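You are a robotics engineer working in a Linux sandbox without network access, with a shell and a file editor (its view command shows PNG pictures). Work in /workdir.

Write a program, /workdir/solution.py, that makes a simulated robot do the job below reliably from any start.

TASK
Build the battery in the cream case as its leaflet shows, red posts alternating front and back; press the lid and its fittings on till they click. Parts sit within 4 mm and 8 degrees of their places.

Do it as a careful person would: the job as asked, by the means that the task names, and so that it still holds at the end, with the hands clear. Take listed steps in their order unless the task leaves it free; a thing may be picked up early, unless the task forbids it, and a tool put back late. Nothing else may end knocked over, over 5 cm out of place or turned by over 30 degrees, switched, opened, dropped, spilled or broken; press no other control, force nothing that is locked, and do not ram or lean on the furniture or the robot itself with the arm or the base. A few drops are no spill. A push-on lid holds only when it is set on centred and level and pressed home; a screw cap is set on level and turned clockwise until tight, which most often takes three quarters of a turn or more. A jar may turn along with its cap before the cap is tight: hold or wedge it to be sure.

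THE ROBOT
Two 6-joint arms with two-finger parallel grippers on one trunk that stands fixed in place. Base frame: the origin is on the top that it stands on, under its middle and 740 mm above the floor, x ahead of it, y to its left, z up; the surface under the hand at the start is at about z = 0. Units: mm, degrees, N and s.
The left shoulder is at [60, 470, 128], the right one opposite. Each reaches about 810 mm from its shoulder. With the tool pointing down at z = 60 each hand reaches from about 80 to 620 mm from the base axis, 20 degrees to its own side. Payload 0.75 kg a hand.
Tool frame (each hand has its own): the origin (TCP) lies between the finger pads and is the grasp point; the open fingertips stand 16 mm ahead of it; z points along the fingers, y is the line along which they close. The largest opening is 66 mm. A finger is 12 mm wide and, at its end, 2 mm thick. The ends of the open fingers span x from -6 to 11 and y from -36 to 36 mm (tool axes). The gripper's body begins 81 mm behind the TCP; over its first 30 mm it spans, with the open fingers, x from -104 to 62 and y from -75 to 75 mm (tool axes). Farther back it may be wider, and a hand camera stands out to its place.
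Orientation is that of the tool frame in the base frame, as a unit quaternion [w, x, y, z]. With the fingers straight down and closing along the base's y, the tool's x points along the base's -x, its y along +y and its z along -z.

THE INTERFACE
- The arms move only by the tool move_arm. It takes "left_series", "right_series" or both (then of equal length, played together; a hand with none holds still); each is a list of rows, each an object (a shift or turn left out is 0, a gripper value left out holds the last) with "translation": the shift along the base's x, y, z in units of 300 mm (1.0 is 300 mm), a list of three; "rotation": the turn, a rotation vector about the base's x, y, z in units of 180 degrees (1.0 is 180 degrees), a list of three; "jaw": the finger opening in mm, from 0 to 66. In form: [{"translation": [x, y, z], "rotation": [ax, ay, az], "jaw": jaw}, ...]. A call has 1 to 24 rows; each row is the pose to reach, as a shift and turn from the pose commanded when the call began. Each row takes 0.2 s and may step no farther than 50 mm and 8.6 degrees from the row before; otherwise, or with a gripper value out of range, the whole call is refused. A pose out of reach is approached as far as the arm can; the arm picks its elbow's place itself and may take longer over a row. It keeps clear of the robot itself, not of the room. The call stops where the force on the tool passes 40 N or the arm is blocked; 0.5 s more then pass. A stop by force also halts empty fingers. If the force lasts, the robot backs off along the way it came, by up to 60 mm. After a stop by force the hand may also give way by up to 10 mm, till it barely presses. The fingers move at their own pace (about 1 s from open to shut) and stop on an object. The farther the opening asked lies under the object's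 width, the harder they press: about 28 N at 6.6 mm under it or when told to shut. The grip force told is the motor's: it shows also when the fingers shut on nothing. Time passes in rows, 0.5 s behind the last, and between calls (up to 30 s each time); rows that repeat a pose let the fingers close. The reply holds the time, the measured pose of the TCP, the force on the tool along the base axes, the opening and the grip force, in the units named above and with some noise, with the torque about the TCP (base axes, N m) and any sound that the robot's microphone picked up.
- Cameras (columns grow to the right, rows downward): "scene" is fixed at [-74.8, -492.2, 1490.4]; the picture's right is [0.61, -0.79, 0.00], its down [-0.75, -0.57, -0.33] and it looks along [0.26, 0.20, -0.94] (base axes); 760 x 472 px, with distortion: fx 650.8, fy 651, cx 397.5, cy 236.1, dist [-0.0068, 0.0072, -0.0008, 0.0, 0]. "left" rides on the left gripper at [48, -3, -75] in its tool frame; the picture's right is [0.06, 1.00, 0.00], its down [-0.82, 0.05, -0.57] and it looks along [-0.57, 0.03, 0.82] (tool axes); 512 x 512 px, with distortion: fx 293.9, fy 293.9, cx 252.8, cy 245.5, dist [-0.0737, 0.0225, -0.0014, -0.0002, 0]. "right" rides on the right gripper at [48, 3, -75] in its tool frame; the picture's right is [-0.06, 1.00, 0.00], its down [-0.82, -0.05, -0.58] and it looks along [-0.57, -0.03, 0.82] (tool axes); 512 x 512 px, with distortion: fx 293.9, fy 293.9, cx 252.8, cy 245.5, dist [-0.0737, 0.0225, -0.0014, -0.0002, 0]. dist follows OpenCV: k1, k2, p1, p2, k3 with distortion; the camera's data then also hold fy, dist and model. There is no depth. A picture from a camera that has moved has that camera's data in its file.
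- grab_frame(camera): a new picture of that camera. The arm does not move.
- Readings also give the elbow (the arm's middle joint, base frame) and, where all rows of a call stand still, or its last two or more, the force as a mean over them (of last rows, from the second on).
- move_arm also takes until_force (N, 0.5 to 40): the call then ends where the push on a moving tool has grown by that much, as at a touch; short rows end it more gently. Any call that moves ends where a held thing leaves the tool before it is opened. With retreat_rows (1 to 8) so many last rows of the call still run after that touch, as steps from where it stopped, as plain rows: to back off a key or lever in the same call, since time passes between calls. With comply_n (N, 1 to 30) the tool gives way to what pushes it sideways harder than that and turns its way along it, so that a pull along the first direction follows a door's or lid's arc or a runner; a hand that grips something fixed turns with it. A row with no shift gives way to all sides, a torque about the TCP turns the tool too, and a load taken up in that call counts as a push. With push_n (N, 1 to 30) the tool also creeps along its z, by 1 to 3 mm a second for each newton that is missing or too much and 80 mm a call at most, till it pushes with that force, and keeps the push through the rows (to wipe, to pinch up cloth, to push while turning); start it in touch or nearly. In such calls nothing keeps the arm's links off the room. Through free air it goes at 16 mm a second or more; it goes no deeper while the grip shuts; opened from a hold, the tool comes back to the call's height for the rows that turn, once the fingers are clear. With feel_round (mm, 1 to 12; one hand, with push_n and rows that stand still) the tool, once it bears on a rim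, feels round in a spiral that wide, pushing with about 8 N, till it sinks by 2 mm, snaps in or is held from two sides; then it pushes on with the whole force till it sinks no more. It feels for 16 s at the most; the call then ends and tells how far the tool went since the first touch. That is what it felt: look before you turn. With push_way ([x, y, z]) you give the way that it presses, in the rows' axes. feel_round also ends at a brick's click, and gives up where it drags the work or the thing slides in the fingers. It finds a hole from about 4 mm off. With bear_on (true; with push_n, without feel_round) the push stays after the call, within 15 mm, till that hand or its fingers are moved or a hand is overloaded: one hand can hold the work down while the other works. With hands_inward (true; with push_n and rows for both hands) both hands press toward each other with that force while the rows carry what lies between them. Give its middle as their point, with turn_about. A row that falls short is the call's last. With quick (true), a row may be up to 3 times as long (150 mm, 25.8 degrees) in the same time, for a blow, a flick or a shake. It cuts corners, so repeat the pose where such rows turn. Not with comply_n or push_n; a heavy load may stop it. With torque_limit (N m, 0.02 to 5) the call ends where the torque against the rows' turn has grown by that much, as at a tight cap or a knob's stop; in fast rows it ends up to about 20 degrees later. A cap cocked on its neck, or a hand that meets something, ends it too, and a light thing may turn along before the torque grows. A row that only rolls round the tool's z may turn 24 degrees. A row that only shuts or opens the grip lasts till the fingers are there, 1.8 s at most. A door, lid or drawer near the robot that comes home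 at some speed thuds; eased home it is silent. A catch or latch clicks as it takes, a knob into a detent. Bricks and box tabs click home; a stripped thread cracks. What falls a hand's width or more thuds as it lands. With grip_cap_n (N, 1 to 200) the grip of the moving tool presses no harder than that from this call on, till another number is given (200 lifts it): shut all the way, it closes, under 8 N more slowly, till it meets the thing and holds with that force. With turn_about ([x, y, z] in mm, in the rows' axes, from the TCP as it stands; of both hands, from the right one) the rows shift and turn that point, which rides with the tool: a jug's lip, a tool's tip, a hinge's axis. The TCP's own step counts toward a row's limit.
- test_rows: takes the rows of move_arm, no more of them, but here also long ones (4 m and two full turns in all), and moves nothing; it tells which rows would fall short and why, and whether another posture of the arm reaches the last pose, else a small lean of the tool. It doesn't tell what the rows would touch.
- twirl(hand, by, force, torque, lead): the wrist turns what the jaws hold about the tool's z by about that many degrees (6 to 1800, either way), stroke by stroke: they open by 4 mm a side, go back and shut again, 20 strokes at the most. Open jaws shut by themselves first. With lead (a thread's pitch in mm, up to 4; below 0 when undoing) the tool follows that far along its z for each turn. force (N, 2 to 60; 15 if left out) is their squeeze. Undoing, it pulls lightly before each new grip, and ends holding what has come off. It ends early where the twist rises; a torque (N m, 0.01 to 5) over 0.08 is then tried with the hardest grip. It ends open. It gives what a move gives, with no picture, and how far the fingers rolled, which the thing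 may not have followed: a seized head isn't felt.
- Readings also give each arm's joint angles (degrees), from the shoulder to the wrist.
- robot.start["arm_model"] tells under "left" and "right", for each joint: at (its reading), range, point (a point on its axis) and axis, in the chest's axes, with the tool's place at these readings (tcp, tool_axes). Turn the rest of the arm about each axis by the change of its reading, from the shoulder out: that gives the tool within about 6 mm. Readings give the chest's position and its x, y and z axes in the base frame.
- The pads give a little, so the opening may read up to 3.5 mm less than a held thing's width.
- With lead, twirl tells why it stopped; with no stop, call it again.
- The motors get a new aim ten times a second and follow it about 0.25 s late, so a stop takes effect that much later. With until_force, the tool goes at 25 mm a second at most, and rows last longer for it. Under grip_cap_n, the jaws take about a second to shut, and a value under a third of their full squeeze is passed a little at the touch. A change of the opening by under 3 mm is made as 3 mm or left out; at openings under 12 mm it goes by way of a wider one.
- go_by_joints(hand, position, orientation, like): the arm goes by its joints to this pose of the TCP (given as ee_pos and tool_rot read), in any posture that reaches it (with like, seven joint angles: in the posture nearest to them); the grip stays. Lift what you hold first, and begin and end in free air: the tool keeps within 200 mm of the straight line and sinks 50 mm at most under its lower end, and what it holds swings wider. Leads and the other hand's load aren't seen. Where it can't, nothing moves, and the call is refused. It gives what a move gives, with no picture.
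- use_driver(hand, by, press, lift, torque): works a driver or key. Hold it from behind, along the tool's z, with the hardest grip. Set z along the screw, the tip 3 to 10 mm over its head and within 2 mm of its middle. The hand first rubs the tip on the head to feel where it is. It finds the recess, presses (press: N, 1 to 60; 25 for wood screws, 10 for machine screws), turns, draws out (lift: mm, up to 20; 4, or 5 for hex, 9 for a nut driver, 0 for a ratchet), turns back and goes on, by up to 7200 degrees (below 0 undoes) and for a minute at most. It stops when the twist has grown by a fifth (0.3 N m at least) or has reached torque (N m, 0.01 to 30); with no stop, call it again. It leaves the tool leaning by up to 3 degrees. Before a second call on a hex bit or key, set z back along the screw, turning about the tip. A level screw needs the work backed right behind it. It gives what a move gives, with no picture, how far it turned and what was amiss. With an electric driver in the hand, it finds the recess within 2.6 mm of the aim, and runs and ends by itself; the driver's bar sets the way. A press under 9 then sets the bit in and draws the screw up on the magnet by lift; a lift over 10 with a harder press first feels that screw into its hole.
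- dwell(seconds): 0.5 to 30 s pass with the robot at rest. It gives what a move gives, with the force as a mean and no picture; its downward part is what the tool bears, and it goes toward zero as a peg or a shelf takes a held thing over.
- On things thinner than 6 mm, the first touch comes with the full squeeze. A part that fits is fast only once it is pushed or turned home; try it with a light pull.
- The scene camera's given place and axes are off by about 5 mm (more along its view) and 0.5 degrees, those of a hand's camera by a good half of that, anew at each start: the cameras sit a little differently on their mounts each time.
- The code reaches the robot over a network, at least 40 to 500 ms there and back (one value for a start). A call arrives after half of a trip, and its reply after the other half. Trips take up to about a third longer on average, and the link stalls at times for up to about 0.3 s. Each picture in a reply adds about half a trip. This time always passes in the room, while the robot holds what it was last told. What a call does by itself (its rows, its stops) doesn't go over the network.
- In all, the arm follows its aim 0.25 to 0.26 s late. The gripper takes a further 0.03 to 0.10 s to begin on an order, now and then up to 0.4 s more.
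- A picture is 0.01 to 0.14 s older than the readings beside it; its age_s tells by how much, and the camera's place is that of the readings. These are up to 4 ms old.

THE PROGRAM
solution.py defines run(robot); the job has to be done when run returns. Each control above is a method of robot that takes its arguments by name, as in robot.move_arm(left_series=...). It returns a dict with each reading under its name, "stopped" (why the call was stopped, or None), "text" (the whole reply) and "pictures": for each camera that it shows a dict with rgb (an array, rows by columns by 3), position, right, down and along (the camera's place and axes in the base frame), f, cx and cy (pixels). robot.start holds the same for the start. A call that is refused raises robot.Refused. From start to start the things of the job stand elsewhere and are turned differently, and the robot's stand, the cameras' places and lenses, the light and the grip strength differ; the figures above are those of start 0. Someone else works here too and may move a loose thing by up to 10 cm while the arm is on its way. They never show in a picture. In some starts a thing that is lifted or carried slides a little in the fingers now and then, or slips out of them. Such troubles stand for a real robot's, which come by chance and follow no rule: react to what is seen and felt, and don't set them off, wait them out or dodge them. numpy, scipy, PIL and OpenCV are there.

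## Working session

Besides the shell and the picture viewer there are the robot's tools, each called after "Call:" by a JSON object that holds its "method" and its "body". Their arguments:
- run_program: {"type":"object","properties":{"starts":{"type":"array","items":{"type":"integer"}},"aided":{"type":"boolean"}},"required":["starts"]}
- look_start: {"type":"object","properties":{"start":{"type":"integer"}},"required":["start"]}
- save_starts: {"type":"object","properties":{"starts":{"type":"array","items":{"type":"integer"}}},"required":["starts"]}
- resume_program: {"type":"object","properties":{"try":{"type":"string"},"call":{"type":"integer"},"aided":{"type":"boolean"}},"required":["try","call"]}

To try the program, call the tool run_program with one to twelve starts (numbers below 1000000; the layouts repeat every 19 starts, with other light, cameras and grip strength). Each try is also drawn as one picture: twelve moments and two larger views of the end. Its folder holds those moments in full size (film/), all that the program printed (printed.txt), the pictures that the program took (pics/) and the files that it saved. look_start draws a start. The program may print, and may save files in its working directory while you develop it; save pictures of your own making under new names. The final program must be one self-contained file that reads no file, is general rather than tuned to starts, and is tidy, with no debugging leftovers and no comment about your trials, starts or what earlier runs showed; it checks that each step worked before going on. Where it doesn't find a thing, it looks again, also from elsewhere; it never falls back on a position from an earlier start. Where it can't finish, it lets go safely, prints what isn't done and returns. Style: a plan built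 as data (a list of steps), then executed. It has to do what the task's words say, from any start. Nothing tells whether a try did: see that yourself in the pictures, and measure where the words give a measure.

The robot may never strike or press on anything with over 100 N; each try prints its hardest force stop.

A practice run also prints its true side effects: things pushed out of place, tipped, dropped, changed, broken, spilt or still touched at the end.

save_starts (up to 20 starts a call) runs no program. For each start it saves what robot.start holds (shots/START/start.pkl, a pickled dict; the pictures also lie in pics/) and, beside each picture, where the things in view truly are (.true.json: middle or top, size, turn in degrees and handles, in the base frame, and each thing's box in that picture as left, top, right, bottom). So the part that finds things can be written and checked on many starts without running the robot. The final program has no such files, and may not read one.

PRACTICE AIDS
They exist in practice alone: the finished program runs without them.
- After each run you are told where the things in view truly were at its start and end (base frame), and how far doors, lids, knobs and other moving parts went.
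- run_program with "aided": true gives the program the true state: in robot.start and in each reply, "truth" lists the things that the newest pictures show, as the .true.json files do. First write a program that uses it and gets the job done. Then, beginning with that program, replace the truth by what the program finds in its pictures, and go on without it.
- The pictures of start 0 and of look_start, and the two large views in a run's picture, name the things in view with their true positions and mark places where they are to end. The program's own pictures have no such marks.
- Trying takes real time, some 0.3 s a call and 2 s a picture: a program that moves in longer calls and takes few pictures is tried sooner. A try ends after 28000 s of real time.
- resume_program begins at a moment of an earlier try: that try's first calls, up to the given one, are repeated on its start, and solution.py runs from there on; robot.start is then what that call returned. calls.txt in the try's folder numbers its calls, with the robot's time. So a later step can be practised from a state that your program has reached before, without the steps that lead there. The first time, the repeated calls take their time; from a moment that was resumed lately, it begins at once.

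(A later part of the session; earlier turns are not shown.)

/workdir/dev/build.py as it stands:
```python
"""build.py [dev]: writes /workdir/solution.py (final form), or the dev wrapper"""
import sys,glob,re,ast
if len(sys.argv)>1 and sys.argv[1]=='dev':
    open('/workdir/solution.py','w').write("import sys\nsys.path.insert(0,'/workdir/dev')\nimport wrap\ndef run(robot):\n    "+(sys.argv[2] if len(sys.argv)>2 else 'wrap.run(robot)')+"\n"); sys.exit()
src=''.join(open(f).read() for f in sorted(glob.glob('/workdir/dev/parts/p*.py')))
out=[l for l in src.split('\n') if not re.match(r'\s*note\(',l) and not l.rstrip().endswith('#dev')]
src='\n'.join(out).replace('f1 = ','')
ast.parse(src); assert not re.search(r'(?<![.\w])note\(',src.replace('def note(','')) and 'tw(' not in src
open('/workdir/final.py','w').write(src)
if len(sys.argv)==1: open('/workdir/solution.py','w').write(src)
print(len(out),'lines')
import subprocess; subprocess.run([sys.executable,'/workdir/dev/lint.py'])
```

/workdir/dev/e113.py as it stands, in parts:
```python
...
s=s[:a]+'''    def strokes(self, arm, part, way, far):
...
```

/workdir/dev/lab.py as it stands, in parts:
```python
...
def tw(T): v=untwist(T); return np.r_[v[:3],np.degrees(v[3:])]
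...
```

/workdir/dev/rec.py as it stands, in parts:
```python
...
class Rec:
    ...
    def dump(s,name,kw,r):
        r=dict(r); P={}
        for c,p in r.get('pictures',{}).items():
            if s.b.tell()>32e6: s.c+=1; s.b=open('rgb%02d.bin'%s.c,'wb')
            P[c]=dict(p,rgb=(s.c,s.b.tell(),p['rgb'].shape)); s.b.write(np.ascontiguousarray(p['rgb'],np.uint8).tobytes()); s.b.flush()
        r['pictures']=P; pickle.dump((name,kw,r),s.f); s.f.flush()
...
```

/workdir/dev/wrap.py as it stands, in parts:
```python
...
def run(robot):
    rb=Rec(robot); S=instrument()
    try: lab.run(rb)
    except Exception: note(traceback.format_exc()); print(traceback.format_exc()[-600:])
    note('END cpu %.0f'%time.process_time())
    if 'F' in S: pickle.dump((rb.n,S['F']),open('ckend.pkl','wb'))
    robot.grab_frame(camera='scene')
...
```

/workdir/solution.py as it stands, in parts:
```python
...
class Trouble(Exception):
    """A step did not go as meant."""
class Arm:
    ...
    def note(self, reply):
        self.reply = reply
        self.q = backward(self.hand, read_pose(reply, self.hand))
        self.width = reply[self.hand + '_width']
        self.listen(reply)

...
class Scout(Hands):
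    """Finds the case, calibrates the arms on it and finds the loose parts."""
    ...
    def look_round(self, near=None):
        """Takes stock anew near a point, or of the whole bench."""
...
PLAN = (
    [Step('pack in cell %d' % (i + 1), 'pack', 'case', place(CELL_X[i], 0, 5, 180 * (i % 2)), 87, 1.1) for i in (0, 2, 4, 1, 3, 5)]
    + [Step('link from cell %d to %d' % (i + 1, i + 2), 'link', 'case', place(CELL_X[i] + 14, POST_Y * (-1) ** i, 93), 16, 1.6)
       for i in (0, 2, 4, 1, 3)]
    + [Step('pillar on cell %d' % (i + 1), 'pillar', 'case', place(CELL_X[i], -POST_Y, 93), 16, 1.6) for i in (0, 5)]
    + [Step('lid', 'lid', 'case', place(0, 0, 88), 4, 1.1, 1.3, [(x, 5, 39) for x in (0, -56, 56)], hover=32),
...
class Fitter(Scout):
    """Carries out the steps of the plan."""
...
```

```bash
cd /workdir/dev; cat parts/p5*.py | head -150; cat rec.py; grep -n "def room" -A14 parts/p*.py; grep -n "def hand_points" -A25 parts/p*.py
```

```text
# ---------------------------------------------------------------- grips and the room they need

UPRIGHT = np.eye(4)
PADS, TIPS = np.array([2.7, 0, 11]), np.array([2.7, 0, 16])


class Grip:
    """A way to hold a part: the turns of the hand, the place of the pads' middle, the fingertips' lowest height,
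    the width held and how much wider the fingers open for it. The hand may lean along the part, roll across
    it and slide along it. All this is given for the part as it rests."""

    def __init__(self, yaws, pads, tips, width, extra, lean=40, rolls=(0,), slides=(0,), rest=UPRIGHT):
        self.width, self.opening, self.holds = width, min(width + extra, 66), []
        for lean, roll, slide, yaw in itertools.product(range(-lean, lean + 1, 10), rolls, slides, yaws):
            R = pointing(yaw, lean) @ rx(np.radians(roll))
            reach = (pads[2] - tips - abs(R[2, :2]) @ (5.75, self.opening / 2 + 2)) / -R[2, 2]
            if reach > 2:
                cost = (lean / 20) ** 2 + abs(roll) / 7 + abs(slide) / 15
                self.holds.append((inv(rest) @ pose(R, np.add(pads, (slide, 0, 0)) - R @ (2.7, 0, 16 - reach)), cost))


class Kind:
    """A sort of part: its shape and colours, the turns that leave it alike, how it is held, a red mark that
    tells its ends apart, the poses other than standing in which it may come to rest (a small part is stood up by
    way of the first), and the moves that leave it looking much alike."""

    def __init__(self, shape, colours, turns, grips, spare_grips=(), load=0., mark=None, falls=(), twins=()):
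        self.shape, self.colours, self.turns, self.mark, self.load = shape, colours, turns, mark, load
        self.grips, self.spare_grips, self.falls, self.twins = list(grips), list(spare_grips), list(falls), list(twins)
        self.points = shape.edge_points(np.array([0, 0, 1e3]))[::4, :3]
        self.middle = np.array([0, 0, self.points[:, 2].max() / 2])
        self.span = np.linalg.norm(self.points, axis=1).max()
        self.round, self.small = len(turns) > 2, self.span < 50

    def body(self, margin):
        """Points on the part, each with the room it is to keep."""
        return np.c_[self.points, np.full(len(self.points), margin)]

    def lowest(self, T):
        return apply(T, self.points)[:, 2].min()


def lying(axis, degrees, height, middle):
    """A part turned over, with a point of its upright axis at a height above the table."""
    R = axis(np.radians(degrees))
    return pose(R, (0, 0, height) - R @ (0, 0, middle))


def round_kind(shape, colours, width, height, pads, tips, slide=-7):
    turns, side, flip = range(0, 360, 30), lying(ry, 90, width / 2, height / 2), lying(rx, 180, height, 0)
    spare = [*(Grip(turns, (0, 0, z), z - 7, width, 9, 50) for z in {pads, min(pads, 16)}),
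             Grip((0, 180), (pads - height / 2, 0, width / 2), 1.8, width, 13, 50, slides=(0, slide), rest=side),
             Grip(turns, (0, 0, height - pads), 2.5, width, 9, 50, rest=flip)]
    return Kind(shape, colours, turns, [Grip(turns, (0, 0, pads), tips, width, 13)], spare, falls=[side, flip], twins=[flip])


def towing_grip(sides, yaws, leans, width, extra):
    """A grip from the side round a pack's posts, or round one of them."""
    grip = Grip((), (), 0, width, extra)
    for side, yaw, lean, way in itertools.product(sides, yaws, leans, (-1, 1)):
        R, z = pointing(yaw, way * lean), 97 if side else np.interp(lean, (75, 120), (87, 99))
        grip.holds.append((pose(R, (0, side * POST_Y, z) - R @ PADS), abs(side) + abs(R[1, 2]) + ((lean - 80) / 30) ** 2))
    return grip


TOWING = [towing_grip((0,), (0, 180), range(45, 121, 15), 58, 8), towing_grip((-1, 1), range(0, 360, 20), (55, 75, 92), 8, 16)]
METAL = ('lead', 'dark')
ON_EDGE = lying(rx, 90, 8.5, 5)
STRIP_FALLS = [lying(ry, 90, 39, 10), lying(rx, 90, 9, 10), lying(rx, -90, 9, 10), lying(rx, 180, 10, 10)]
KINDS = {
    'case': Kind(case_shape(), METAL + ('cream', 'blue', 'red'), (0,), [], twins=[place(x) for x in (-28, 28, -56, 56)]),
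    'lid': Kind(lid_shape(), ('blue', 'dark', 'red'), (0,), [Grip((0, 180), (-4, 9, 34.5), 29.5, 26, 12, 20)],
                load=.4, mark=(-70, -POST_Y - 11.5, 27)),
    'pack': Kind(pack_shape(), METAL + ('red', 'cream'), (0,), [Grip((0, 180), (0, 0, 85), 79.5, 58, 8, 20)],
                 [*(Grip((0, 180), (0, 0, 60), 49, 23, extra, 50, slides=(-24, 0, 24), rest=place(yaw=90)) for extra in (22, 9)),
                  Grip((0, 180), (0, 0, 85), 78, 58, 8)],
                 load=1., mark=(0, -POST_Y, 81),
                 falls=[lying(axis, side * tilt, height, 52) for side in (-1, 1)
                        for axis, tilt, height in ((ry, 90, 13), (ry, 79, 24), (ry, 58, 38), (ry, 30, 51), (rx, 90, 37))]),
    'strip': Kind(strip_shape(), ('yellow',), (0, 180), [Grip((0, 180), (0, 0, 16.3), 11.5, 18, 13)],
                  [Grip((0, 180), (0, 0, 15), 9, 18, 9, slides=(-25, 0, 25)),
                   Grip((0, 180), (0, 0, 14), 2.5, 21, 9, 20, (-28, 28), (-25, 0, 25)),
                   *(Grip((0, 180), (-28, 0, 9), 2, width, 13, 50, rest=rest) for width, rest in zip((20, 20, 18), STRIP_FALLS[1:]))],
                  falls=STRIP_FALLS),
    'link': Kind(link_shape(), METAL, (0, 180), [Grip((0, 180), (0, 0, 7), 2.5, 17, 13)],
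                 [Grip((90, 270), (0, 0, 7), 2.5, 46, 11), Grip((0, 180), (0, 0, 7.5), 2.5, 17, 8, slides=(-14, 0, 14)),
                  Grip((0, 180), (0, 0, 9), 2, 18, 8, 20, (-14, 14), (-14, 0, 14)), Grip((0, 180), (0, 0, 10), 5, 10, 13, 20, rest=ON_EDGE),
                  Grip((90, 270), (0, -3.5, 8.5), 2.3, 46, 11, 50, rest=ON_EDGE)],
                 falls=[ON_EDGE], twins=[ON_EDGE]),
    'pillar': round_kind(pillar_shape(), METAL, 15, 40, 29, 21),
    'eye': round_kind(eye_shape(), ('green',), 16.6, 20, 13, 9, -2.4),
    'red cap': round_kind(cap_shape((.35, -.67, -.65), 11.8), ('red',), 24, 23, 16, 9),
    'black cap': round_kind(cap_shape(-BRIGHT, 12), METAL, 24, 23, 16, 9),
}

# The gripper's rail, motor, cameras and wrist as boxes in the tool's frame.
HAND_BODY = [((-18, -75, -100), (20, 75, -70)), ((-35, -40, -105), (35, 40, -90)), ((42, -9, -95), (62, 9, -73)),
             ((-112, -25, -140), (-60, 25, -93)), ((-40, -30, -215), (25, 30, -105))]


@functools.lru_cache(64)
def hand_points(width):
    """Points on the gripper, each with the room it is to keep."""
    points = []
    for z in (16, 11, 6, 0, -8, -17, -27, -38, -50, -62):
        x0, x1, y0, y1 = (np.interp(-z, -np.array(FINGER)[:, 0], column) for column in np.array(FINGER)[:, 1:].T)
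        points += [(x, side * (width / 2 + y), z, np.interp(-z, (-16, 20), (1, 3)))
                   for side in (-1, 1) for x in np.linspace(x0, x1, 3 if z > -20 else 4) for y in (y0, y1)]
    for low, high in HAND_BODY:
        axes = [np.linspace(a, b, int((b - a) / 22) + 2) for a, b in zip(low, high)]
        grid = np.stack(np.meshgrid(*axes), -1).reshape(-1, 3)
        points += [(*p, 7) for p in grid[((grid == low) | (grid == high)).any(1)]]
    return np.array(points)


OPEN_HAND = hand_points(66)
RAIL = np.array([(x, y, z) for x in (-18, 20) for y in range(-75, 76, 15) for z in (-100, -70)])


def from_trunk(T):
    """How far the fingers and their rail keep from where the robot surely would not let them go, round its
    shoulders and its mast and from 32 mm above the table on. Up to 24 mm from there it may refuse too."""
    fingers = [(2.7, y, 16 - max(32 - apply(T, TIPS)[2], 0)) for y in (-18, 18)]
    points = apply(T, np.vstack([RAIL, fingers]))[:, :2]
    return min(np.hypot(*(points - (x, y)).T).min() - radius for x, y, radius in ((60, -470, 103), (60, 470, 103), (0, 0, 62)))


def room(points, T, obstacles):
    """What is left at each point, moved by T, of the room it is to keep; 20 mm count as plenty."""
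    world = apply(T, points[:, :3])
    low, high = world.min(0) - 30, world.max(0) + 30
    left = np.full(len(points), 20.)
    for shape, where, span in obstacles:
        if (where[:3, 3] > low - span).all() and (where[:3, 3] < high + span).all():
            near = np.linalg.norm(world - where[:3, 3], axis=1) < span + 30
            if near.any():
                left[near] = np.minimum(left[near], shape.distance(apply(inv(where), world[near])) - points[near, 3])
    return left


def strain(arm, T):
    """0 for an easy posture, growing toward the ends of the joints' ranges, and infinite beyond them."""
    q = arm.model.joints(T)
    spare = np.degrees(np.minimum(q - LOWEST, HIGHEST - q))
    if spare.min() < 0 or arm.elbow_room(q) < 5 or apart(arm.model.tool(q), T)[0] > 1:
        return np.inf
    return ((1 - spare / (10, 10, 25, 10, 15, 12)).clip(0) ** 2).sum() * 3

import pickle,time,numpy as np
from kin import *
class Abort(Exception): pass
class Rec:
    now=None; calls=2200; wall=4500
    def __init__(s,robot,verbose=True):
        s.r=robot; s.start=robot.start; s.Refused=robot.Refused; s.f=open('log.pkl','wb'); s.n=0; s.last=robot.start; s.v=verbose
        s.k=0; s.t0=time.time(); s.c=0; s.b=open('rgb00.bin','wb'); s.dump('start',{},robot.start); Rec.now=s
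    def dump(s,name,kw,r):
        r=dict(r); P={}
        for c,p in r.get('pictures',{}).items():
            if s.b.tell()>32e6: s.c+=1; s.b=open('rgb%02d.bin'%s.c,'wb')
            P[c]=dict(p,rgb=(s.c,s.b.tell(),p['rgb'].shape)); s.b.write(np.ascontiguousarray(p['rgb'],np.uint8).tobytes()); s.b.flush()
        r['pictures']=P; pickle.dump((name,kw,r),s.f); s.f.flush()
    def __getstate__(s): return {}
    def __setstate__(s,d): pass
    def __getattr__(s,name):
        if name.startswith('__'): raise AttributeError(name)
        def f(**kw):
            s.k+=1
            if s.k>Rec.calls or time.time()-s.t0>Rec.wall: raise Abort('guard')
            r=getattr(s.r,name)(**kw); s.n+=1
            if 'time' in r: s.last=r
            s.dump(name,kw,r)
            return r
        return f
def load(path):
    out=[]
    with open(path,'rb') as f:
        while True:
            try: out.append(pickle.load(f))
            except (EOFError,pickle.UnpicklingError): break
    import os
    M={}
    for n,k,r in out:
        for p in r.get('pictures',{}).values():
            if len(p['rgb'])==3:
                c,o,sh=p['rgb']; b=os.path.dirname(path)+'/rgb%02d.bin'%c
                if os.path.exists(b):
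                    if c not in M: M[c]=np.memmap(b,np.uint8,'r')
                    p['rgb']=np.asarray(M[c][o:o+int(np.prod(sh))]).reshape(sh)
    return out
class Mover:
    def __init__(s,rb,h): s.rb=rb; s.h=h; s.cmd=Tof(rb.start,h)
    def joints(s,T):
        r=s.rb.go_by_joints(hand=s.h,position=[float(v) for v in T[:3,3]],orientation=quat(T[:3,:3])); s.cmd=T.copy(); return r
    def path(s,Ts,jaw=None,**kw):
        rows=[]
        for T in Ts:
            row={'translation':[float(v) for v in (T[:3,3]-s.cmd[:3,3])/300],'rotation':[float(v) for v in Rot.from_matrix(T[:3,:3]@s.cmd[:3,:3].T).as_rotvec()/np.pi]}
            if jaw is not None: row['jaw']=float(jaw)
            rows.append(row)
        r=s.rb.move_arm(**{s.h+'_series':rows},**kw); s.cmd=Ts[-1].copy(); return r
    def line(s,T,step=45,hold=0,**kw):
        A=s.cmd; rv=Rot.from_matrix(T[:3,:3]@A[:3,:3].T).as_rotvec(); d=T[:3,3]-A[:3,3]
        n=max(1,int(np.ceil(max(np.linalg.norm(d)/step,np.degrees(np.linalg.norm(rv))/8.4))))
        Ts=[pose(Rot.from_rotvec(rv*i/n).as_matrix()@A[:3,:3],A[:3,3]+d*i/n) for i in range(1,n+1)]+[T]*hold
        for i in range(0,len(Ts),24):
            r=s.path(Ts[i:i+24],**kw)
            if r['stopped']: break
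        return r
parts/p5_planning.py:130:def room(points, T, obstacles):
parts/p5_planning.py-131-    """What is left at each point, moved by T, of the room it is to keep; 20 mm count as plenty."""
parts/p5_planning.py-132-    world = apply(T, points[:, :3])
parts/p5_planning.py-133-    low, high = world.min(0) - 30, world.max(0) + 30
parts/p5_planning.py-134-    left = np.full(len(points), 20.)
parts/p5_planning.py-135-    for shape, where, span in obstacles:
parts/p5_planning.py-136-        if (where[:3, 3] > low - span).all() and (where[:3, 3] < high + span).all():
parts/p5_planning.py-137-            near = np.linalg.norm(world - where[:3, 3], axis=1) < span + 30
parts/p5_planning.py-138-            if near.any():
parts/p5_planning.py-139-                left[near] = np.minimum(left[near], shape.distance(apply(inv(where), world[near])) - points[near, 3])
parts/p5_planning.py-140-    return left
parts/p5_planning.py-141-
parts/p5_planning.py-142-
parts/p5_planning.py-143-def strain(arm, T):
parts/p5_planning.py-144-    """0 for an easy posture, growing toward the ends of the joints' ranges, and infinite beyond them."""
parts/p5_planning.py:104:def hand_points(width):
parts/p5_planning.py-105-    """Points on the gripper, each with the room it is to keep."""
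parts/p5_planning.py-106-    points = []
parts/p5_planning.py-107-    for z in (16, 11, 6, 0, -8, -17, -27, -38, -50, -62):
parts/p5_planning.py-108-        x0, x1, y0, y1 = (np.interp(-z, -np.array(FINGER)[:, 0], column) for column in np.array(FINGER)[:, 1:].T)
parts/p5_planning.py-109-        points += [(x, side * (width / 2 + y), z, np.interp(-z, (-16, 20), (1, 3)))
parts/p5_planning.py-110-                   for side in (-1, 1) for x in np.linspace(x0, x1, 3 if z > -20 else 4) for y in (y0, y1)]
parts/p5_planning.py-111-    for low, high in HAND_BODY:
parts/p5_planning.py-112-        axes = [np.linspace(a, b, int((b - a) / 22) + 2) for a, b in zip(low, high)]
parts/p5_planning.py-113-        grid = np.stack(np.meshgrid(*axes), -1).reshape(-1, 3)
parts/p5_planning.py-114-        points += [(*p, 7) for p in grid[((grid == low) | (grid == high)).any(1)]]
parts/p5_planning.py-115-    return np.array(points)
parts/p5_planning.py-116-
parts/p5_planning.py-117-
parts/p5_planning.py-118-OPEN_HAND = hand_points(66)
parts/p5_planning.py-119-RAIL = np.array([(x, y, z) for x in (-18, 20) for y in range(-75, 76, 15) for z in (-100, -70)])
parts/p5_planning.py-120-
parts/p5_planning.py-121-
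parts/p5_planning.py-122-def from_trunk(T):
parts/p5_planning.py-123-    """How far the fingers and their rail keep from where the robot surely would not let them go, round its
parts/p5_planning.py-124-    shoulders and its mast and from 32 mm above the table on. Up to 24 mm from there it may refuse too."""
parts/p5_planning.py-125-    fingers = [(2.7, y, 16 - max(32 - apply(T, TIPS)[2], 0)) for y in (-18, 18)]
parts/p5_planning.py-126-    points = apply(T, np.vstack([RAIL, fingers]))[:, :2]
parts/p5_planning.py-127-    return min(np.hypot(*(points - (x, y)).T).min() - radius for x, y, radius in ((60, -470, 103), (60, 470, 103), (0, 0, 62)))
parts/p5_planning.py-128-
parts/p5_planning.py-129-
```

```bash
cd /workdir/dev; grep -n "^class View" -A75 parts/p2*.py; cat m3.py; grep -n "^class Shape" -A70 parts/p*.py | cut -d- -f3- | head -120
```

```text
108:class View:
109-    """A picture with its lens and the camera's true pose."""
110-
111-    def __init__(self, picture, T):
112-        self.T, self.q, self.hand, self.labels = T, None, None, None
113-        self.rgb = picture['rgb']
114-        self.size = np.array(self.rgb.shape[1::-1])
115-        self.focal = np.array([picture['f'], picture.get('fy', picture['f'])])
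116-        self.centre = np.array([picture['cx'], picture['cy']])
117-        self.lens = np.array(picture['dist'], float)
118-        self.masked = np.zeros(self.rgb.shape[:2], np.uint8)
119-
120-    def project(self, points):
121-        """Pixels of points given in the camera's frame."""
122-        z = np.maximum(points[..., 2], 1.)
123-        x, y = points[..., 0] / z, points[..., 1] / z
124-        r = np.minimum(x * x + y * y, 4)
125-        k1, k2, p1, p2, k3 = self.lens
126-        gain = 1 + r * (k1 + r * (k2 + r * k3))
127-        return self.centre + self.focal * np.stack([x * gain + 2 * p1 * x * y + p2 * (r + 2 * x * x),
128-                                                    y * gain + p1 * (r + 2 * y * y) + 2 * p2 * x * y], -1)
129-
130-    def pixels(self, points):
131-        return self.project(apply(inv(self.T), points))
132-
133-    def rays(self, pixels):
134-        K = np.array([[self.focal[0], 0, self.centre[0]], [0, self.focal[1], self.centre[1]], [0, 0, 1]])
135-        flat = cv2.undistortPoints(np.array(pixels, float).reshape(-1, 1, 2), K, self.lens).reshape(-1, 2)
136-        return np.c_[flat, np.ones(len(flat))] @ self.T[:3, :3].T
137-
138-    def on_level(self, pixels, z):
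139-        rays = self.rays(pixels)
140-        return self.T[:3, 3] + rays * (z - self.T[2, 3]) / np.minimum(rays[:, 2:], -.05)
141-
142-    def shows(self, pixels):
143-        u, v = np.moveaxis(np.clip(np.round(pixels), 0, self.size - 1).astype(int), -1, 0)
144-        return (pixels > 3).all(-1) & (pixels < self.size - 4).all(-1) & (self.masked[v, u] == 0)
145-
146-    def mask_fingers(self, eye, width, margin):
147-        for side in (-1, 1):
148-            for pair in zip(FINGER, FINGER[1:]):
149-                corners = [(x, side * (width / 2 + y), z) for z, x0, x1, y0, y1 in pair for x in (x0, x1) for y in (y0, y1)]
150-                corners = apply(inv(eye), corners)
151-                pixels = (self.project(corners) if corners[:, 2].min() > 25
152-                          else self.centre + .9 * self.focal * corners[:, :2] / np.maximum(corners[:, 2:], 3))
153-                cv2.fillConvexPoly(self.masked, cv2.convexHull(np.round(pixels).astype(np.int32)), 1)
154-        self.masked = cv2.dilate(self.masked, cv2.getStructuringElement(cv2.MORPH_ELLIPSE, (2 * margin + 1,) * 2))
155-
156-
157-def sample(image, pixels):
158-    grid = pixels.reshape(len(pixels), -1, 2).astype(np.float32)
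159-    found = cv2.remap(image, grid[..., 0], grid[..., 1], cv2.INTER_LINEAR, borderMode=cv2.BORDER_REPLICATE)
160-    return found.reshape(pixels.shape[:-1] + image.shape[2:]).astype(np.float32)
161-
162-
163-# ---------------------------------------------------------------- fitting a shape to pictures
164-
165-def outline(view, shape, T, others=()):
166-    """The edge points that the view should show: places, pixels, outward normals and colour steps."""
167-    seen = inv(view.T) @ T
168-    eye = inv(seen)[:3, 3]
169-    rows = shape.edge_points(eye)
170-    points = apply(seen, rows[:, :3])
171-    rows = rows[(points[:, 2] > 20) & view.shows(view.project(points))]
172-    rows = rows[~shape.hides(eye, rows[:, :3])]
173-    for other, where in others:
174-        relative = inv(where) @ T
175-        rows = rows[~other.hides(apply(relative, eye), apply(relative, rows[:, :3]), grow=.7)]
176-    ray = rows[:, :3] - eye
177-    across = np.cross(ray / np.linalg.norm(ray, axis=1, keepdims=True), rows[:, 3:6])
178-    length = np.linalg.norm(across, axis=1)
179-    rows, across = rows[length > .2], (across / (length[:, None] + 1e-9))[length > .2]
180-    places, hues = rows[:, :3], rows[:, 9:]
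181-    across *= np.where((across * rows[:, 6:9]).sum(1) < 0, -1, 1)[:, None]
182-    before, behind = (shape.hides(eye, places + step * across, grow=0, reach=9.) for step in (.4, -.4))
183-    rim = (before != behind) & ~hues.any(1)
from m1 import *
for run in sys.argv[1:]:
    F,vs,K=survey(run); rows=[]; lab.note=lambda *a:rows.append(a); t=time.time(); F.take_stock(vs,True)
    diff=[(p.kind,tw(p.T).round().tolist()) for p in F.bench.known()[1:] if min([np.linalg.norm(p.middle-apply(U,KINDS[k].middle))+abs(tilt_of(p.T)-tilt_of(U))/2 for k,U in K if k==p.kind]+[99])>4]
    print(run,round(time.time()-t),len(rows),[p.kind for p in F.bench.parts if p.lost],'DIFF',diff,sorted((round(float(r[3]+.35*r[2]),2),r[1]) for r in rows if .66<r[3]+.35*r[2]<.84),flush=True)
parts/p2_vision.py:12:class Shape:
    """Boxes and upright cylinders, with edge points: place, tangent, outward, colour inside less outside.
    The tint is that colour step along the silhouette; level edges are rounded with a radius."""

    def __init__(self, tint=ANY, radius=0.):
        self.tint, self.radius = tint, radius
        self.boxes, self.cylinders, self.flanks, self.edges = [], [], [], []

    def edge(self, points, tangent, outward, hue):
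        self.edges.append(np.hstack(np.broadcast_arrays(points, tangent, outward, hue)))

    def line(self, a, b, outward, gap, hue=ANY):
        a, b = np.array(a, float), np.array(b, float)
        length = np.linalg.norm(b - a)
        share = np.linspace(0, 1, max(int(length / gap), 2) + 2)[1:-1, None]
        self.edge(a + share * (b - a), (b - a) / length, outward, hue)

    def frame(self, x0, x1, y0, y1, z, gap, hue=ANY):
        for x, y, side in ((x0, y0, -1), (x1, y1, 1)):
            self.line((x0, y, z), (x1, y, z), (0, side, 0), gap, hue)
            self.line((x, y0, z), (x, y1, z), (side, 0, 0), gap, hue)

    def ring(self, x, y, z, r, count, hue=ANY):
        a = (np.arange(count) + .5) * 2 * np.pi / count
        outward = np.c_[np.cos(a), np.sin(a), 0 * a]
        self.edge(outward * r + (x, y, z), np.c_[-np.sin(a), np.cos(a), 0 * a], outward, hue)

    def box(self, x0, x1, y0, y1, z0, z1, gap=None, top=ANY, foot=True):
        self.boxes.append(((x0, y0, z0), (x1, y1, z1)))
        if gap:
            self.frame(x0, x1, y0, y1, z1, gap, top)
            if foot:
                self.frame(x0, x1, y0, y1, z0, gap)
            for x in (x0, x1):
                for y in (y0, y1):
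                    self.line((x, y, z0), (x, y, z1), (x - (x0 + x1) / 2, y - (y0 + y1) / 2, 0), gap)

    def cylinder(self, x, y, r, z0, z1, count=0, top=True, foot=False):
        self.cylinders.append((x, y, r, z0, z1))
        if count:
            self.flanks.append((x, y, r, z0, z1, max(2, int(count * (z1 - z0) / (7 * r)))))
            for z, shown in ((z0, foot), (z1, top)):
                if shown:
                    self.ring(x, y, z, r, count)

    def distance(self, points):
        """How far each point lies outside the solids; below 0 within."""
        gaps = []
        if self.boxes:
            B = np.array(self.boxes, float)
            gaps.append(np.maximum(B[:, 0] - points[:, None], points[:, None] - B[:, 1]))
        if self.cylinders:
            C, z = np.array(self.cylinders, float), points[:, 2:]
            side = np.linalg.norm(points[:, None, :2] - C[:, :2], axis=2) - C[:, 2]
            gaps.append(np.stack([side, np.maximum(C[:, 3] - z, z - C[:, 4]), side * 0 - 1e3], 2))
        gaps = np.concatenate(gaps, 1)
        return (np.linalg.norm(gaps.clip(0), axis=2) + gaps.max(2).clip(None, 0)).min(1)

    def edge_points(self, eye):
        rows = list(self.edges)
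        for x, y, r, z0, z1, count in self.flanks:
            distance = np.hypot(eye[0] - x, eye[1] - y)
            if distance > 1.5 * r:
                for a in np.arctan2(eye[1] - y, eye[0] - x) + np.arccos(r / distance) * np.array([-1, 1]):
                    row = np.tile([x + r * np.cos(a), y + r * np.sin(a), 0, 0, 0, 1, np.cos(a), np.sin(a), 0, 0, 0, 0], (count, 1))
                    row[:, 2] = np.linspace(z0, z1, count + 2)[1:-1]
                    rows.append(row)
        return np.vstack(rows)

    def hides(self, eye, points, grow=-.2, reach=1.):
        """Whether a solid lies on the ray from the eye to each point (farther, with a reach over 1)."""
```

```bash
cd /workdir/dev; cat >> wrap.py <<'EOF'
def stocks(robot,full=('319',),last=5):
    """dumps what each stock-taking saw; packs only, or no more than a few looks round"""
    ts=lab.Scout.take_stock; S={'n':0}
    def ts2(self,views,whole,on_case=False):
        ts(self,views,whole,on_case); S['n']+=1
        pickle.dump((self,views,whole),open('stock%02d.pkl'%S['n'],'wb'))
        note('STOCK',S['n'],whole,[(tw(T)[:2].tolist(),[round(float(v)) for v in s.cylinders[0][2:]]) for s,T,_ in self.bench.strays if s.cylinders])
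    lab.Scout.take_stock=ts2
    co=lab.Fitter.carry_out
    def co2(self,step):
        if not os.getcwd().endswith(tuple(full)):
            self.look_round(np.array([420,60,0.])); self.look_round(np.array([170,10,0.])); raise lab.Trouble('enough')
        if lab.PLAN.index(step)>last: raise lab.Trouble('enough')
        return co(self,step)
    lab.Fitter.carry_out=co2; run(robot)
EOF
python3 build.py dev "wrap.Rec.calls=445; wrap.stocks(robot)"; cat ../solution.py
```

```text
import sys
sys.path.insert(0,'/workdir/dev')
import wrap
def run(robot):
    wrap.Rec.calls=445; wrap.stocks(robot)
```

Call:
{"method": "run_program", "body": {"starts": [319,338,357,376,334,353], "aided": true}}

```text
start 319: the program ran to its end; ended at 642 s after 431 calls; force stops 0; side effects: none; picture: runs/064_start319/film.png
truly, at the start (base frame, mm): empty battery case middle [289.0, -246.0, 46.0], turned -90.0 degrees; plate pack middle [265.0, 84.0, 60.0], turned -90.0 degrees; plate pack middle [477.0, -39.0, 52.0], turned -21.0 degrees; plate pack middle [557.0, 89.0, 52.0], turned 112.0 degrees; plate pack middle [129.0, -51.0, 52.0], turned -140.0 degrees; plate pack middle [371.0, 22.0, 60.0], turned -90.0 degrees; plate pack middle [304.0, 192.0, 29.0], turned -130.0 degrees; cell link middle [383.0, -472.0, 5.0], turned -91.0 degrees; cell link middle [195.0, -298.0, 5.0], turned 20.0 degrees; cell link middle [218.0, -416.0, 5.0], turned 75.0 degrees; cell link middle [164.0, -191.0, 5.0], turned 154.0 degrees; cell link middle [153.0, -602.0, 5.0], turned -150.0 degrees; terminal pillar middle [320.0, -101.0, 20.0], turned 21.0 degrees; terminal pillar middle [63.0, -313.0, 20.0], turned -134.0 degrees; blue battery lid middle [466.0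, -262.0, 20.0], turned -89.0 degrees; yellow vent strip middle [471.0, -602.0, 10.0], turned 61.0 degrees
truly, at the end (base frame, mm): empty battery case middle [290.0, -245.0, 46.0], turned -90.0 degrees; plate pack middle [291.0, -287.0, 57.0], turned -90.0 degrees; plate pack middle [290.0, -202.0, 57.0], turned 90.0 degrees; plate pack middle [291.0, -314.0, 57.0], turned 90.0 degrees; plate pack middle [290.0, -175.0, 57.0], turned -90.0 degrees; plate pack middle [291.0, -230.0, 57.0], turned -90.0 degrees; plate pack middle [290.0, -258.0, 57.0], turned 90.0 degrees; cell link middle [383.0, -472.0, 5.0], turned -91.0 degrees; cell link middle [195.0, -298.0, 5.0], turned 20.0 degrees; cell link middle [218.0, -416.0, 5.0], turned 75.0 degrees; cell link middle [164.0, -191.0, 5.0], turned 154.0 degrees; cell link middle [153.0, -602.0, 5.0], turned -150.0 degrees; terminal pillar middle [320.0, -101.0, 20.0], turned 21.0 degrees; terminal pillar middle [63.0, -313.0, 20.0], turned -134.0 degrees; blue battery lid middle [466.0, -262.0, 20.0], turned -89.0 degrees; yellow vent strip middle [471.0, -602.0, 10.0], turned 61.0 degrees
Stopped: enough. Not done: link from cell 1 to 2, link from cell 3 to 4, link from cell 5 to 6, link from cell 2 to 3, link from cell 4 to 5, pillar on cell 1, pillar on cell 6, lid, charge eye, vent strip at the + end, vent strip at the - end, red cap, black cap.

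start 338: the program ran to its end; ended at 213 s after 164 calls; force stops 0; side effects: none; picture: runs/064_start338/film.png
truly, at the start (base frame, mm): empty battery case middle [289.0, -246.0, 46.0], turned -90.0 degrees; plate pack middle [265.0, 84.0, 60.0], turned -90.0 degrees; plate pack middle [477.0, -39.0, 52.0], turned -21.0 degrees; plate pack middle [557.0, 89.0, 52.0], turned 112.0 degrees; plate pack middle [129.0, -51.0, 52.0], turned -140.0 degrees; plate pack middle [371.0, 22.0, 60.0], turned -90.0 degrees; plate pack middle [304.0, 192.0, 29.0], turned -130.0 degrees; cell link middle [383.0, -472.0, 5.0], turned -91.0 degrees; cell link middle [195.0, -298.0, 5.0], turned 20.0 degrees; cell link middle [218.0, -416.0, 5.0], turned 75.0 degrees; cell link middle [164.0, -191.0, 5.0], turned 154.0 degrees; cell link middle [153.0, -602.0, 5.0], turned -150.0 degrees; terminal pillar middle [320.0, -101.0, 20.0], turned 21.0 degrees; terminal pillar middle [63.0, -313.0, 20.0], turned -134.0 degrees; blue battery lid middle [466.0, -262.0, 20.0], turned -89.0 degrees; yellow vent strip middle [382.0, -211.0, 10.0], turned 74.0 degrees
truly, at the end (base frame, mm): empty battery case middle [289.0, -246.0, 46.0], turned -90.0 degrees; plate pack middle [265.0, 84.0, 60.0], turned -90.0 degrees; plate pack middle [477.0, -39.0, 52.0], turned -21.0 degrees; plate pack middle [557.0, 89.0, 52.0], turned 112.0 degrees; plate pack middle [129.0, -51.0, 52.0], turned -140.0 degrees; plate pack middle [371.0, 22.0, 60.0], turned -90.0 degrees; plate pack middle [304.0, 192.0, 29.0], turned -130.0 degrees; cell link middle [383.0, -472.0, 5.0], turned -91.0 degrees; cell link middle [195.0, -298.0, 5.0], turned 20.0 degrees; cell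 link middle [218.0, -416.0, 5.0], turned 75.0 degrees; cell link middle [164.0, -191.0, 5.0], turned 154.0 degrees; cell link middle [153.0, -602.0, 5.0], turned -150.0 degrees; terminal pillar middle [320.0, -101.0, 20.0], turned 21.0 degrees; terminal pillar middle [63.0, -313.0, 20.0], turned -134.0 degrees; blue battery lid middle [466.0, -262.0, 20.0], turned -89.0 degrees; yellow vent strip middle [471.0, -602.0, 10.0], turned 61.0 degrees
Stopped: enough. Not done: pack in cell 1, pack in cell 3, pack in cell 5, pack in cell 2, pack in cell 4, pack in cell 6, link from cell 1 to 2, link from cell 3 to 4, link from cell 5 to 6, link from cell 2 to 3, link from cell 4 to 5, pillar on cell 1, pillar on cell 6, lid, charge eye, vent strip at the + end, vent strip at the - end, red cap, black cap.

start 357: the program ran to its end; ended at 248 s after 164 calls; force stops 0; side effects: none; picture: runs/064_start357/film.png
truly, at the start (base frame, mm): empty battery case middle [289.0, -246.0, 46.0], turned -90.0 degrees; plate pack middle [265.0, 84.0, 60.0], turned -90.0 degrees; plate pack middle [477.0, -39.0, 52.0], turned -21.0 degrees; plate pack middle [557.0, 89.0, 52.0], turned 112.0 degrees; plate pack middle [129.0, -51.0, 52.0], turned -140.0 degrees; plate pack middle [371.0, 22.0, 60.0], turned -90.0 degrees; plate pack middle [304.0, 192.0, 29.0], turned -130.0 degrees; cell link middle [383.0, -472.0, 5.0], turned -91.0 degrees; cell link middle [195.0, -298.0, 5.0], turned 20.0 degrees; cell link middle [218.0, -416.0, 5.0], turned 75.0 degrees; cell link middle [164.0, -191.0, 5.0], turned 154.0 degrees; cell link middle [153.0, -602.0, 5.0], turned -150.0 degrees; terminal pillar middle [320.0, -101.0, 20.0], turned 21.0 degrees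; terminal pillar middle [63.0, -313.0, 20.0], turned -134.0 degrees; blue battery lid middle [466.0, -262.0, 20.0], turned -89.0 degrees; yellow vent strip middle [471.0, -602.0, 10.0], turned 61.0 degrees
truly, at the end (base frame, mm): empty battery case middle [289.0, -246.0, 46.0], turned -90.0 degrees; plate pack middle [265.0, 84.0, 60.0], turned -90.0 degrees; plate pack middle [477.0, -39.0, 52.0], turned -21.0 degrees; plate pack middle [557.0, 89.0, 52.0], turned 112.0 degrees; plate pack middle [129.0, -51.0, 52.0], turned -140.0 degrees; plate pack middle [371.0, 22.0, 60.0], turned -90.0 degrees; plate pack middle [304.0, 192.0, 29.0], turned -130.0 degrees; cell link middle [383.0, -472.0, 5.0], turned -91.0 degrees; cell link middle [195.0, -298.0, 5.0], turned 20.0 degrees; cell link middle [218.0, -416.0, 5.0], turned 75.0 degrees; cell link middle [164.0, -191.0, 5.0], turned 154.0 degrees; cell link middle [153.0, -602.0, 5.0], turned -150.0 degrees; terminal pillar middle [320.0, -101.0, 20.0], turned 21.0 degrees; terminal pillar middle [63.0, -313.0, 20.0], turned -134.0 degrees; blue battery lid middle [466.0, -262.0, 20.0], turned -89.0 degrees; yellow vent strip middle [471.0, -602.0, 10.0], turned 61.0 degrees
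Stopped: enough. Not done: pack in cell 1, pack in cell 3, pack in cell 5, pack in cell 2, pack in cell 4, pack in cell 6, link from cell 1 to 2, link from cell 3 to 4, link from cell 5 to 6, link from cell 2 to 3, link from cell 4 to 5, pillar on cell 1, pillar on cell 6, lid, charge eye, vent strip at the + end, vent strip at the - end, red cap, black cap.

start 376: the program ran to its end; ended at 249 s after 164 calls; force stops 0; side effects: none; picture: runs/064_start376/film.png
truly, at the start (base frame, mm): empty battery case middle [289.0, -246.0, 46.0], turned -90.0 degrees; plate pack middle [265.0, 84.0, 60.0], turned -90.0 degrees; plate pack middle [477.0, -39.0, 52.0], turned -21.0 degrees; plate pack middle [557.0, 89.0, 52.0], turned 112.0 degrees; plate pack middle [129.0, -51.0, 52.0], turned -140.0 degrees; plate pack middle [371.0, 22.0, 60.0], turned -90.0 degrees; plate pack middle [304.0, 192.0, 29.0], turned -130.0 degrees; cell link middle [383.0, -472.0, 5.0], turned -91.0 degrees; cell link middle [195.0, -298.0, 5.0], turned 20.0 degrees; cell link middle [218.0, -416.0, 5.0], turned 75.0 degrees; cell link middle [164.0, -191.0, 5.0], turned 154.0 degrees; terminal pillar middle [320.0, -101.0, 20.0], turned 21.0 degrees; terminal pillar middle [63.0, -313.0, 20.0], turned -134.0 degrees; blue battery lid middle [466.0, -262.0, 20.0], turned -89.0 degrees; yellow vent strip middle [471.0, -602.0, 10.0], turned 61.0 degrees; yellow vent strip middle [382.0, -211.0, 10.0], turned 74.0 degrees
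truly, at the end (base frame, mm): empty battery case middle [289.0, -246.0, 46.0], turned -90.0 degrees; plate pack middle [265.0, 84.0, 60.0], turned -90.0 degrees; plate pack middle [477.0, -39.0, 52.0], turned -21.0 degrees; plate pack middle [557.0, 89.0, 52.0], turned 112.0 degrees; plate pack middle [129.0, -51.0, 52.0], turned -140.0 degrees; plate pack middle [371.0, 22.0, 60.0], turned -90.0 degrees; plate pack middle [304.0, 192.0, 29.0], turned -130.0 degrees; cell link middle [383.0, -472.0, 5.0], turned -91.0 degrees; cell link middle [195.0, -298.0, 5.0], turned 20.0 degrees; cell link middle [218.0, -416.0, 5.0], turned 75.0 degrees; cell link middle [164.0, -191.0, 5.0], turned 154.0 degrees; cell link middle [153.0, -602.0, 5.0], turned -150.0 degrees; terminal pillar middle [320.0, -101.0, 20.0], turned 21.0 degrees; terminal pillar middle [63.0, -313.0, 20.0], turned -134.0 degrees; blue battery lid middle [466.0, -262.0, 20.0], turned -89.0 degrees; yellow vent strip middle [471.0, -602.0, 10.0], turned 61.0 degrees
Stopped: enough. Not done: pack in cell 1, pack in cell 3, pack in cell 5, pack in cell 2, pack in cell 4, pack in cell 6, link from cell 1 to 2, link from cell 3 to 4, link from cell 5 to 6, link from cell 2 to 3, link from cell 4 to 5, pillar on cell 1, pillar on cell 6, lid, charge eye, vent strip at the + end, vent strip at the - end, red cap, black cap.

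start 334: the program ran to its end; ended at 241 s after 169 calls; force stops 0; side effects: none; picture: runs/064_start334/film.png
truly, at the start (base frame, mm): empty battery case middle [295.0, -135.0, 46.0], turned 112.0 degrees; plate pack middle [192.0, -53.0, 52.0], turned 4.0 degrees; plate pack middle [214.0, 287.0, 19.0], turned 81.0 degrees; plate pack middle [91.0, 47.0, 56.0], turned 108.0 degrees; plate pack middle [457.0, 24.0, 52.0], turned 107.0 degrees; plate pack middle [229.0, 128.0, 60.0], turned 91.0 degrees; plate pack middle [436.0, 141.0, 52.0], turned 41.0 degrees; cell link middle [416.0, -429.0, 5.0], turned -104.0 degrees; cell link middle [361.0, -363.0, 5.0], turned 179.0 degrees; cell link middle [284.0, -413.0, 5.0], turned 127.0 degrees; cell link middle [230.0, -406.0, 5.0], turned -91.0 degrees; cell link middle [532.0, -311.0, 5.0], turned 18.0 degrees; terminal pillar middle [346.0, -313.0, 20.0], turned -180.0 degrees; terminal pillar middle [141.0, -273.0, 20.0], turned -116.0 degrees; blue battery lid middle [440.0, -106.0, 20.0], turned -89.0 degrees; yellow vent strip middle [231.0, -321.0, 10.0], turned -42.0 degrees
truly, at the end (base frame, mm): empty battery case middle [295.0, -135.0, 46.0], turned 112.0 degrees; plate pack middle [192.0, -53.0, 52.0], turned 4.0 degrees; plate pack middle [214.0, 287.0, 19.0], turned 81.0 degrees; plate pack middle [91.0, 47.0, 56.0], turned 108.0 degrees; plate pack middle [457.0, 24.0, 52.0], turned 107.0 degrees; plate pack middle [229.0, 128.0, 60.0], turned 91.0 degrees; plate pack middle [436.0, 141.0, 52.0], turned 41.0 degrees; cell link middle [416.0, -429.0, 5.0], turned -104.0 degrees; cell link middle [361.0, -363.0, 5.0], turned 179.0 degrees; cell link middle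 [284.0, -413.0, 5.0], turned 127.0 degrees; cell link middle [230.0, -406.0, 5.0], turned -91.0 degrees; cell link middle [532.0, -311.0, 5.0], turned 18.0 degrees; terminal pillar middle [346.0, -313.0, 20.0], turned -180.0 degrees; terminal pillar middle [141.0, -273.0, 20.0], turned -116.0 degrees; blue battery lid middle [440.0, -106.0, 20.0], turned -89.0 degrees; yellow vent strip middle [231.0, -321.0, 10.0], turned -42.0 degrees
Stopped: enough. Not done: pack in cell 1, pack in cell 3, pack in cell 5, pack in cell 2, pack in cell 4, pack in cell 6, link from cell 1 to 2, link from cell 3 to 4, link from cell 5 to 6, link from cell 2 to 3, link from cell 4 to 5, pillar on cell 1, pillar on cell 6, lid, charge eye, vent strip at the + end, vent strip at the - end, red cap, black cap.

start 353: the program ran to its end; ended at 233 s after 169 calls; force stops 0; side effects: none; picture: runs/064_start353/film.png
truly, at the start (base frame, mm): empty battery case middle [295.0, -135.0, 46.0], turned 112.0 degrees; plate pack middle [192.0, -53.0, 52.0], turned 4.0 degrees; plate pack middle [214.0, 287.0, 19.0], turned 81.0 degrees; plate pack middle [91.0, 47.0, 56.0], turned 108.0 degrees; plate pack middle [457.0, 24.0, 52.0], turned 107.0 degrees; plate pack middle [229.0, 128.0, 60.0], turned 91.0 degrees; plate pack middle [436.0, 141.0, 52.0], turned 41.0 degrees; cell link middle [416.0, -429.0, 5.0], turned -104.0 degrees; cell link middle [361.0, -363.0, 5.0], turned 179.0 degrees; cell link middle [284.0, -413.0, 5.0], turned 127.0 degrees; cell link middle [230.0, -406.0, 5.0], turned -91.0 degrees; cell link middle [532.0, -311.0, 5.0], turned 18.0 degrees; terminal pillar middle [346.0, -313.0, 20.0], turned -180.0 degrees; terminal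 pillar middle [141.0, -273.0, 20.0], turned -116.0 degrees; blue battery lid middle [440.0, -106.0, 20.0], turned -89.0 degrees; yellow vent strip middle [231.0, -321.0, 10.0], turned -42.0 degrees
truly, at the end (base frame, mm): empty battery case middle [295.0, -135.0, 46.0], turned 112.0 degrees; plate pack middle [192.0, -53.0, 52.0], turned 4.0 degrees; plate pack middle [214.0, 287.0, 19.0], turned 81.0 degrees; plate pack middle [91.0, 47.0, 56.0], turned 108.0 degrees; plate pack middle [457.0, 24.0, 52.0], turned 107.0 degrees; plate pack middle [229.0, 128.0, 60.0], turned 91.0 degrees; plate pack middle [436.0, 141.0, 52.0], turned 41.0 degrees; cell link middle [416.0, -429.0, 5.0], turned -104.0 degrees; cell link middle [361.0, -363.0, 5.0], turned 179.0 degrees; cell link middle [284.0, -413.0, 5.0], turned 127.0 degrees; cell link middle [230.0, -406.0, 5.0], turned -91.0 degrees; cell link middle [532.0, -311.0, 5.0], turned 18.0 degrees; terminal pillar middle [346.0, -313.0, 20.0], turned -180.0 degrees; terminal pillar middle [141.0, -273.0, 20.0], turned -116.0 degrees; blue battery lid middle [440.0, -106.0, 20.0], turned -89.0 degrees; yellow vent strip middle [231.0, -321.0, 10.0], turned -42.0 degrees
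Stopped: enough. Not done: pack in cell 1, pack in cell 3, pack in cell 5, pack in cell 2, pack in cell 4, pack in cell 6, link from cell 1 to 2, link from cell 3 to 4, link from cell 5 to 6, link from cell 2 to 3, link from cell 4 to 5, pillar on cell 1, pillar on cell 6, lid, charge eye, vent strip at the + end, vent strip at the - end, red cap, black cap.
```

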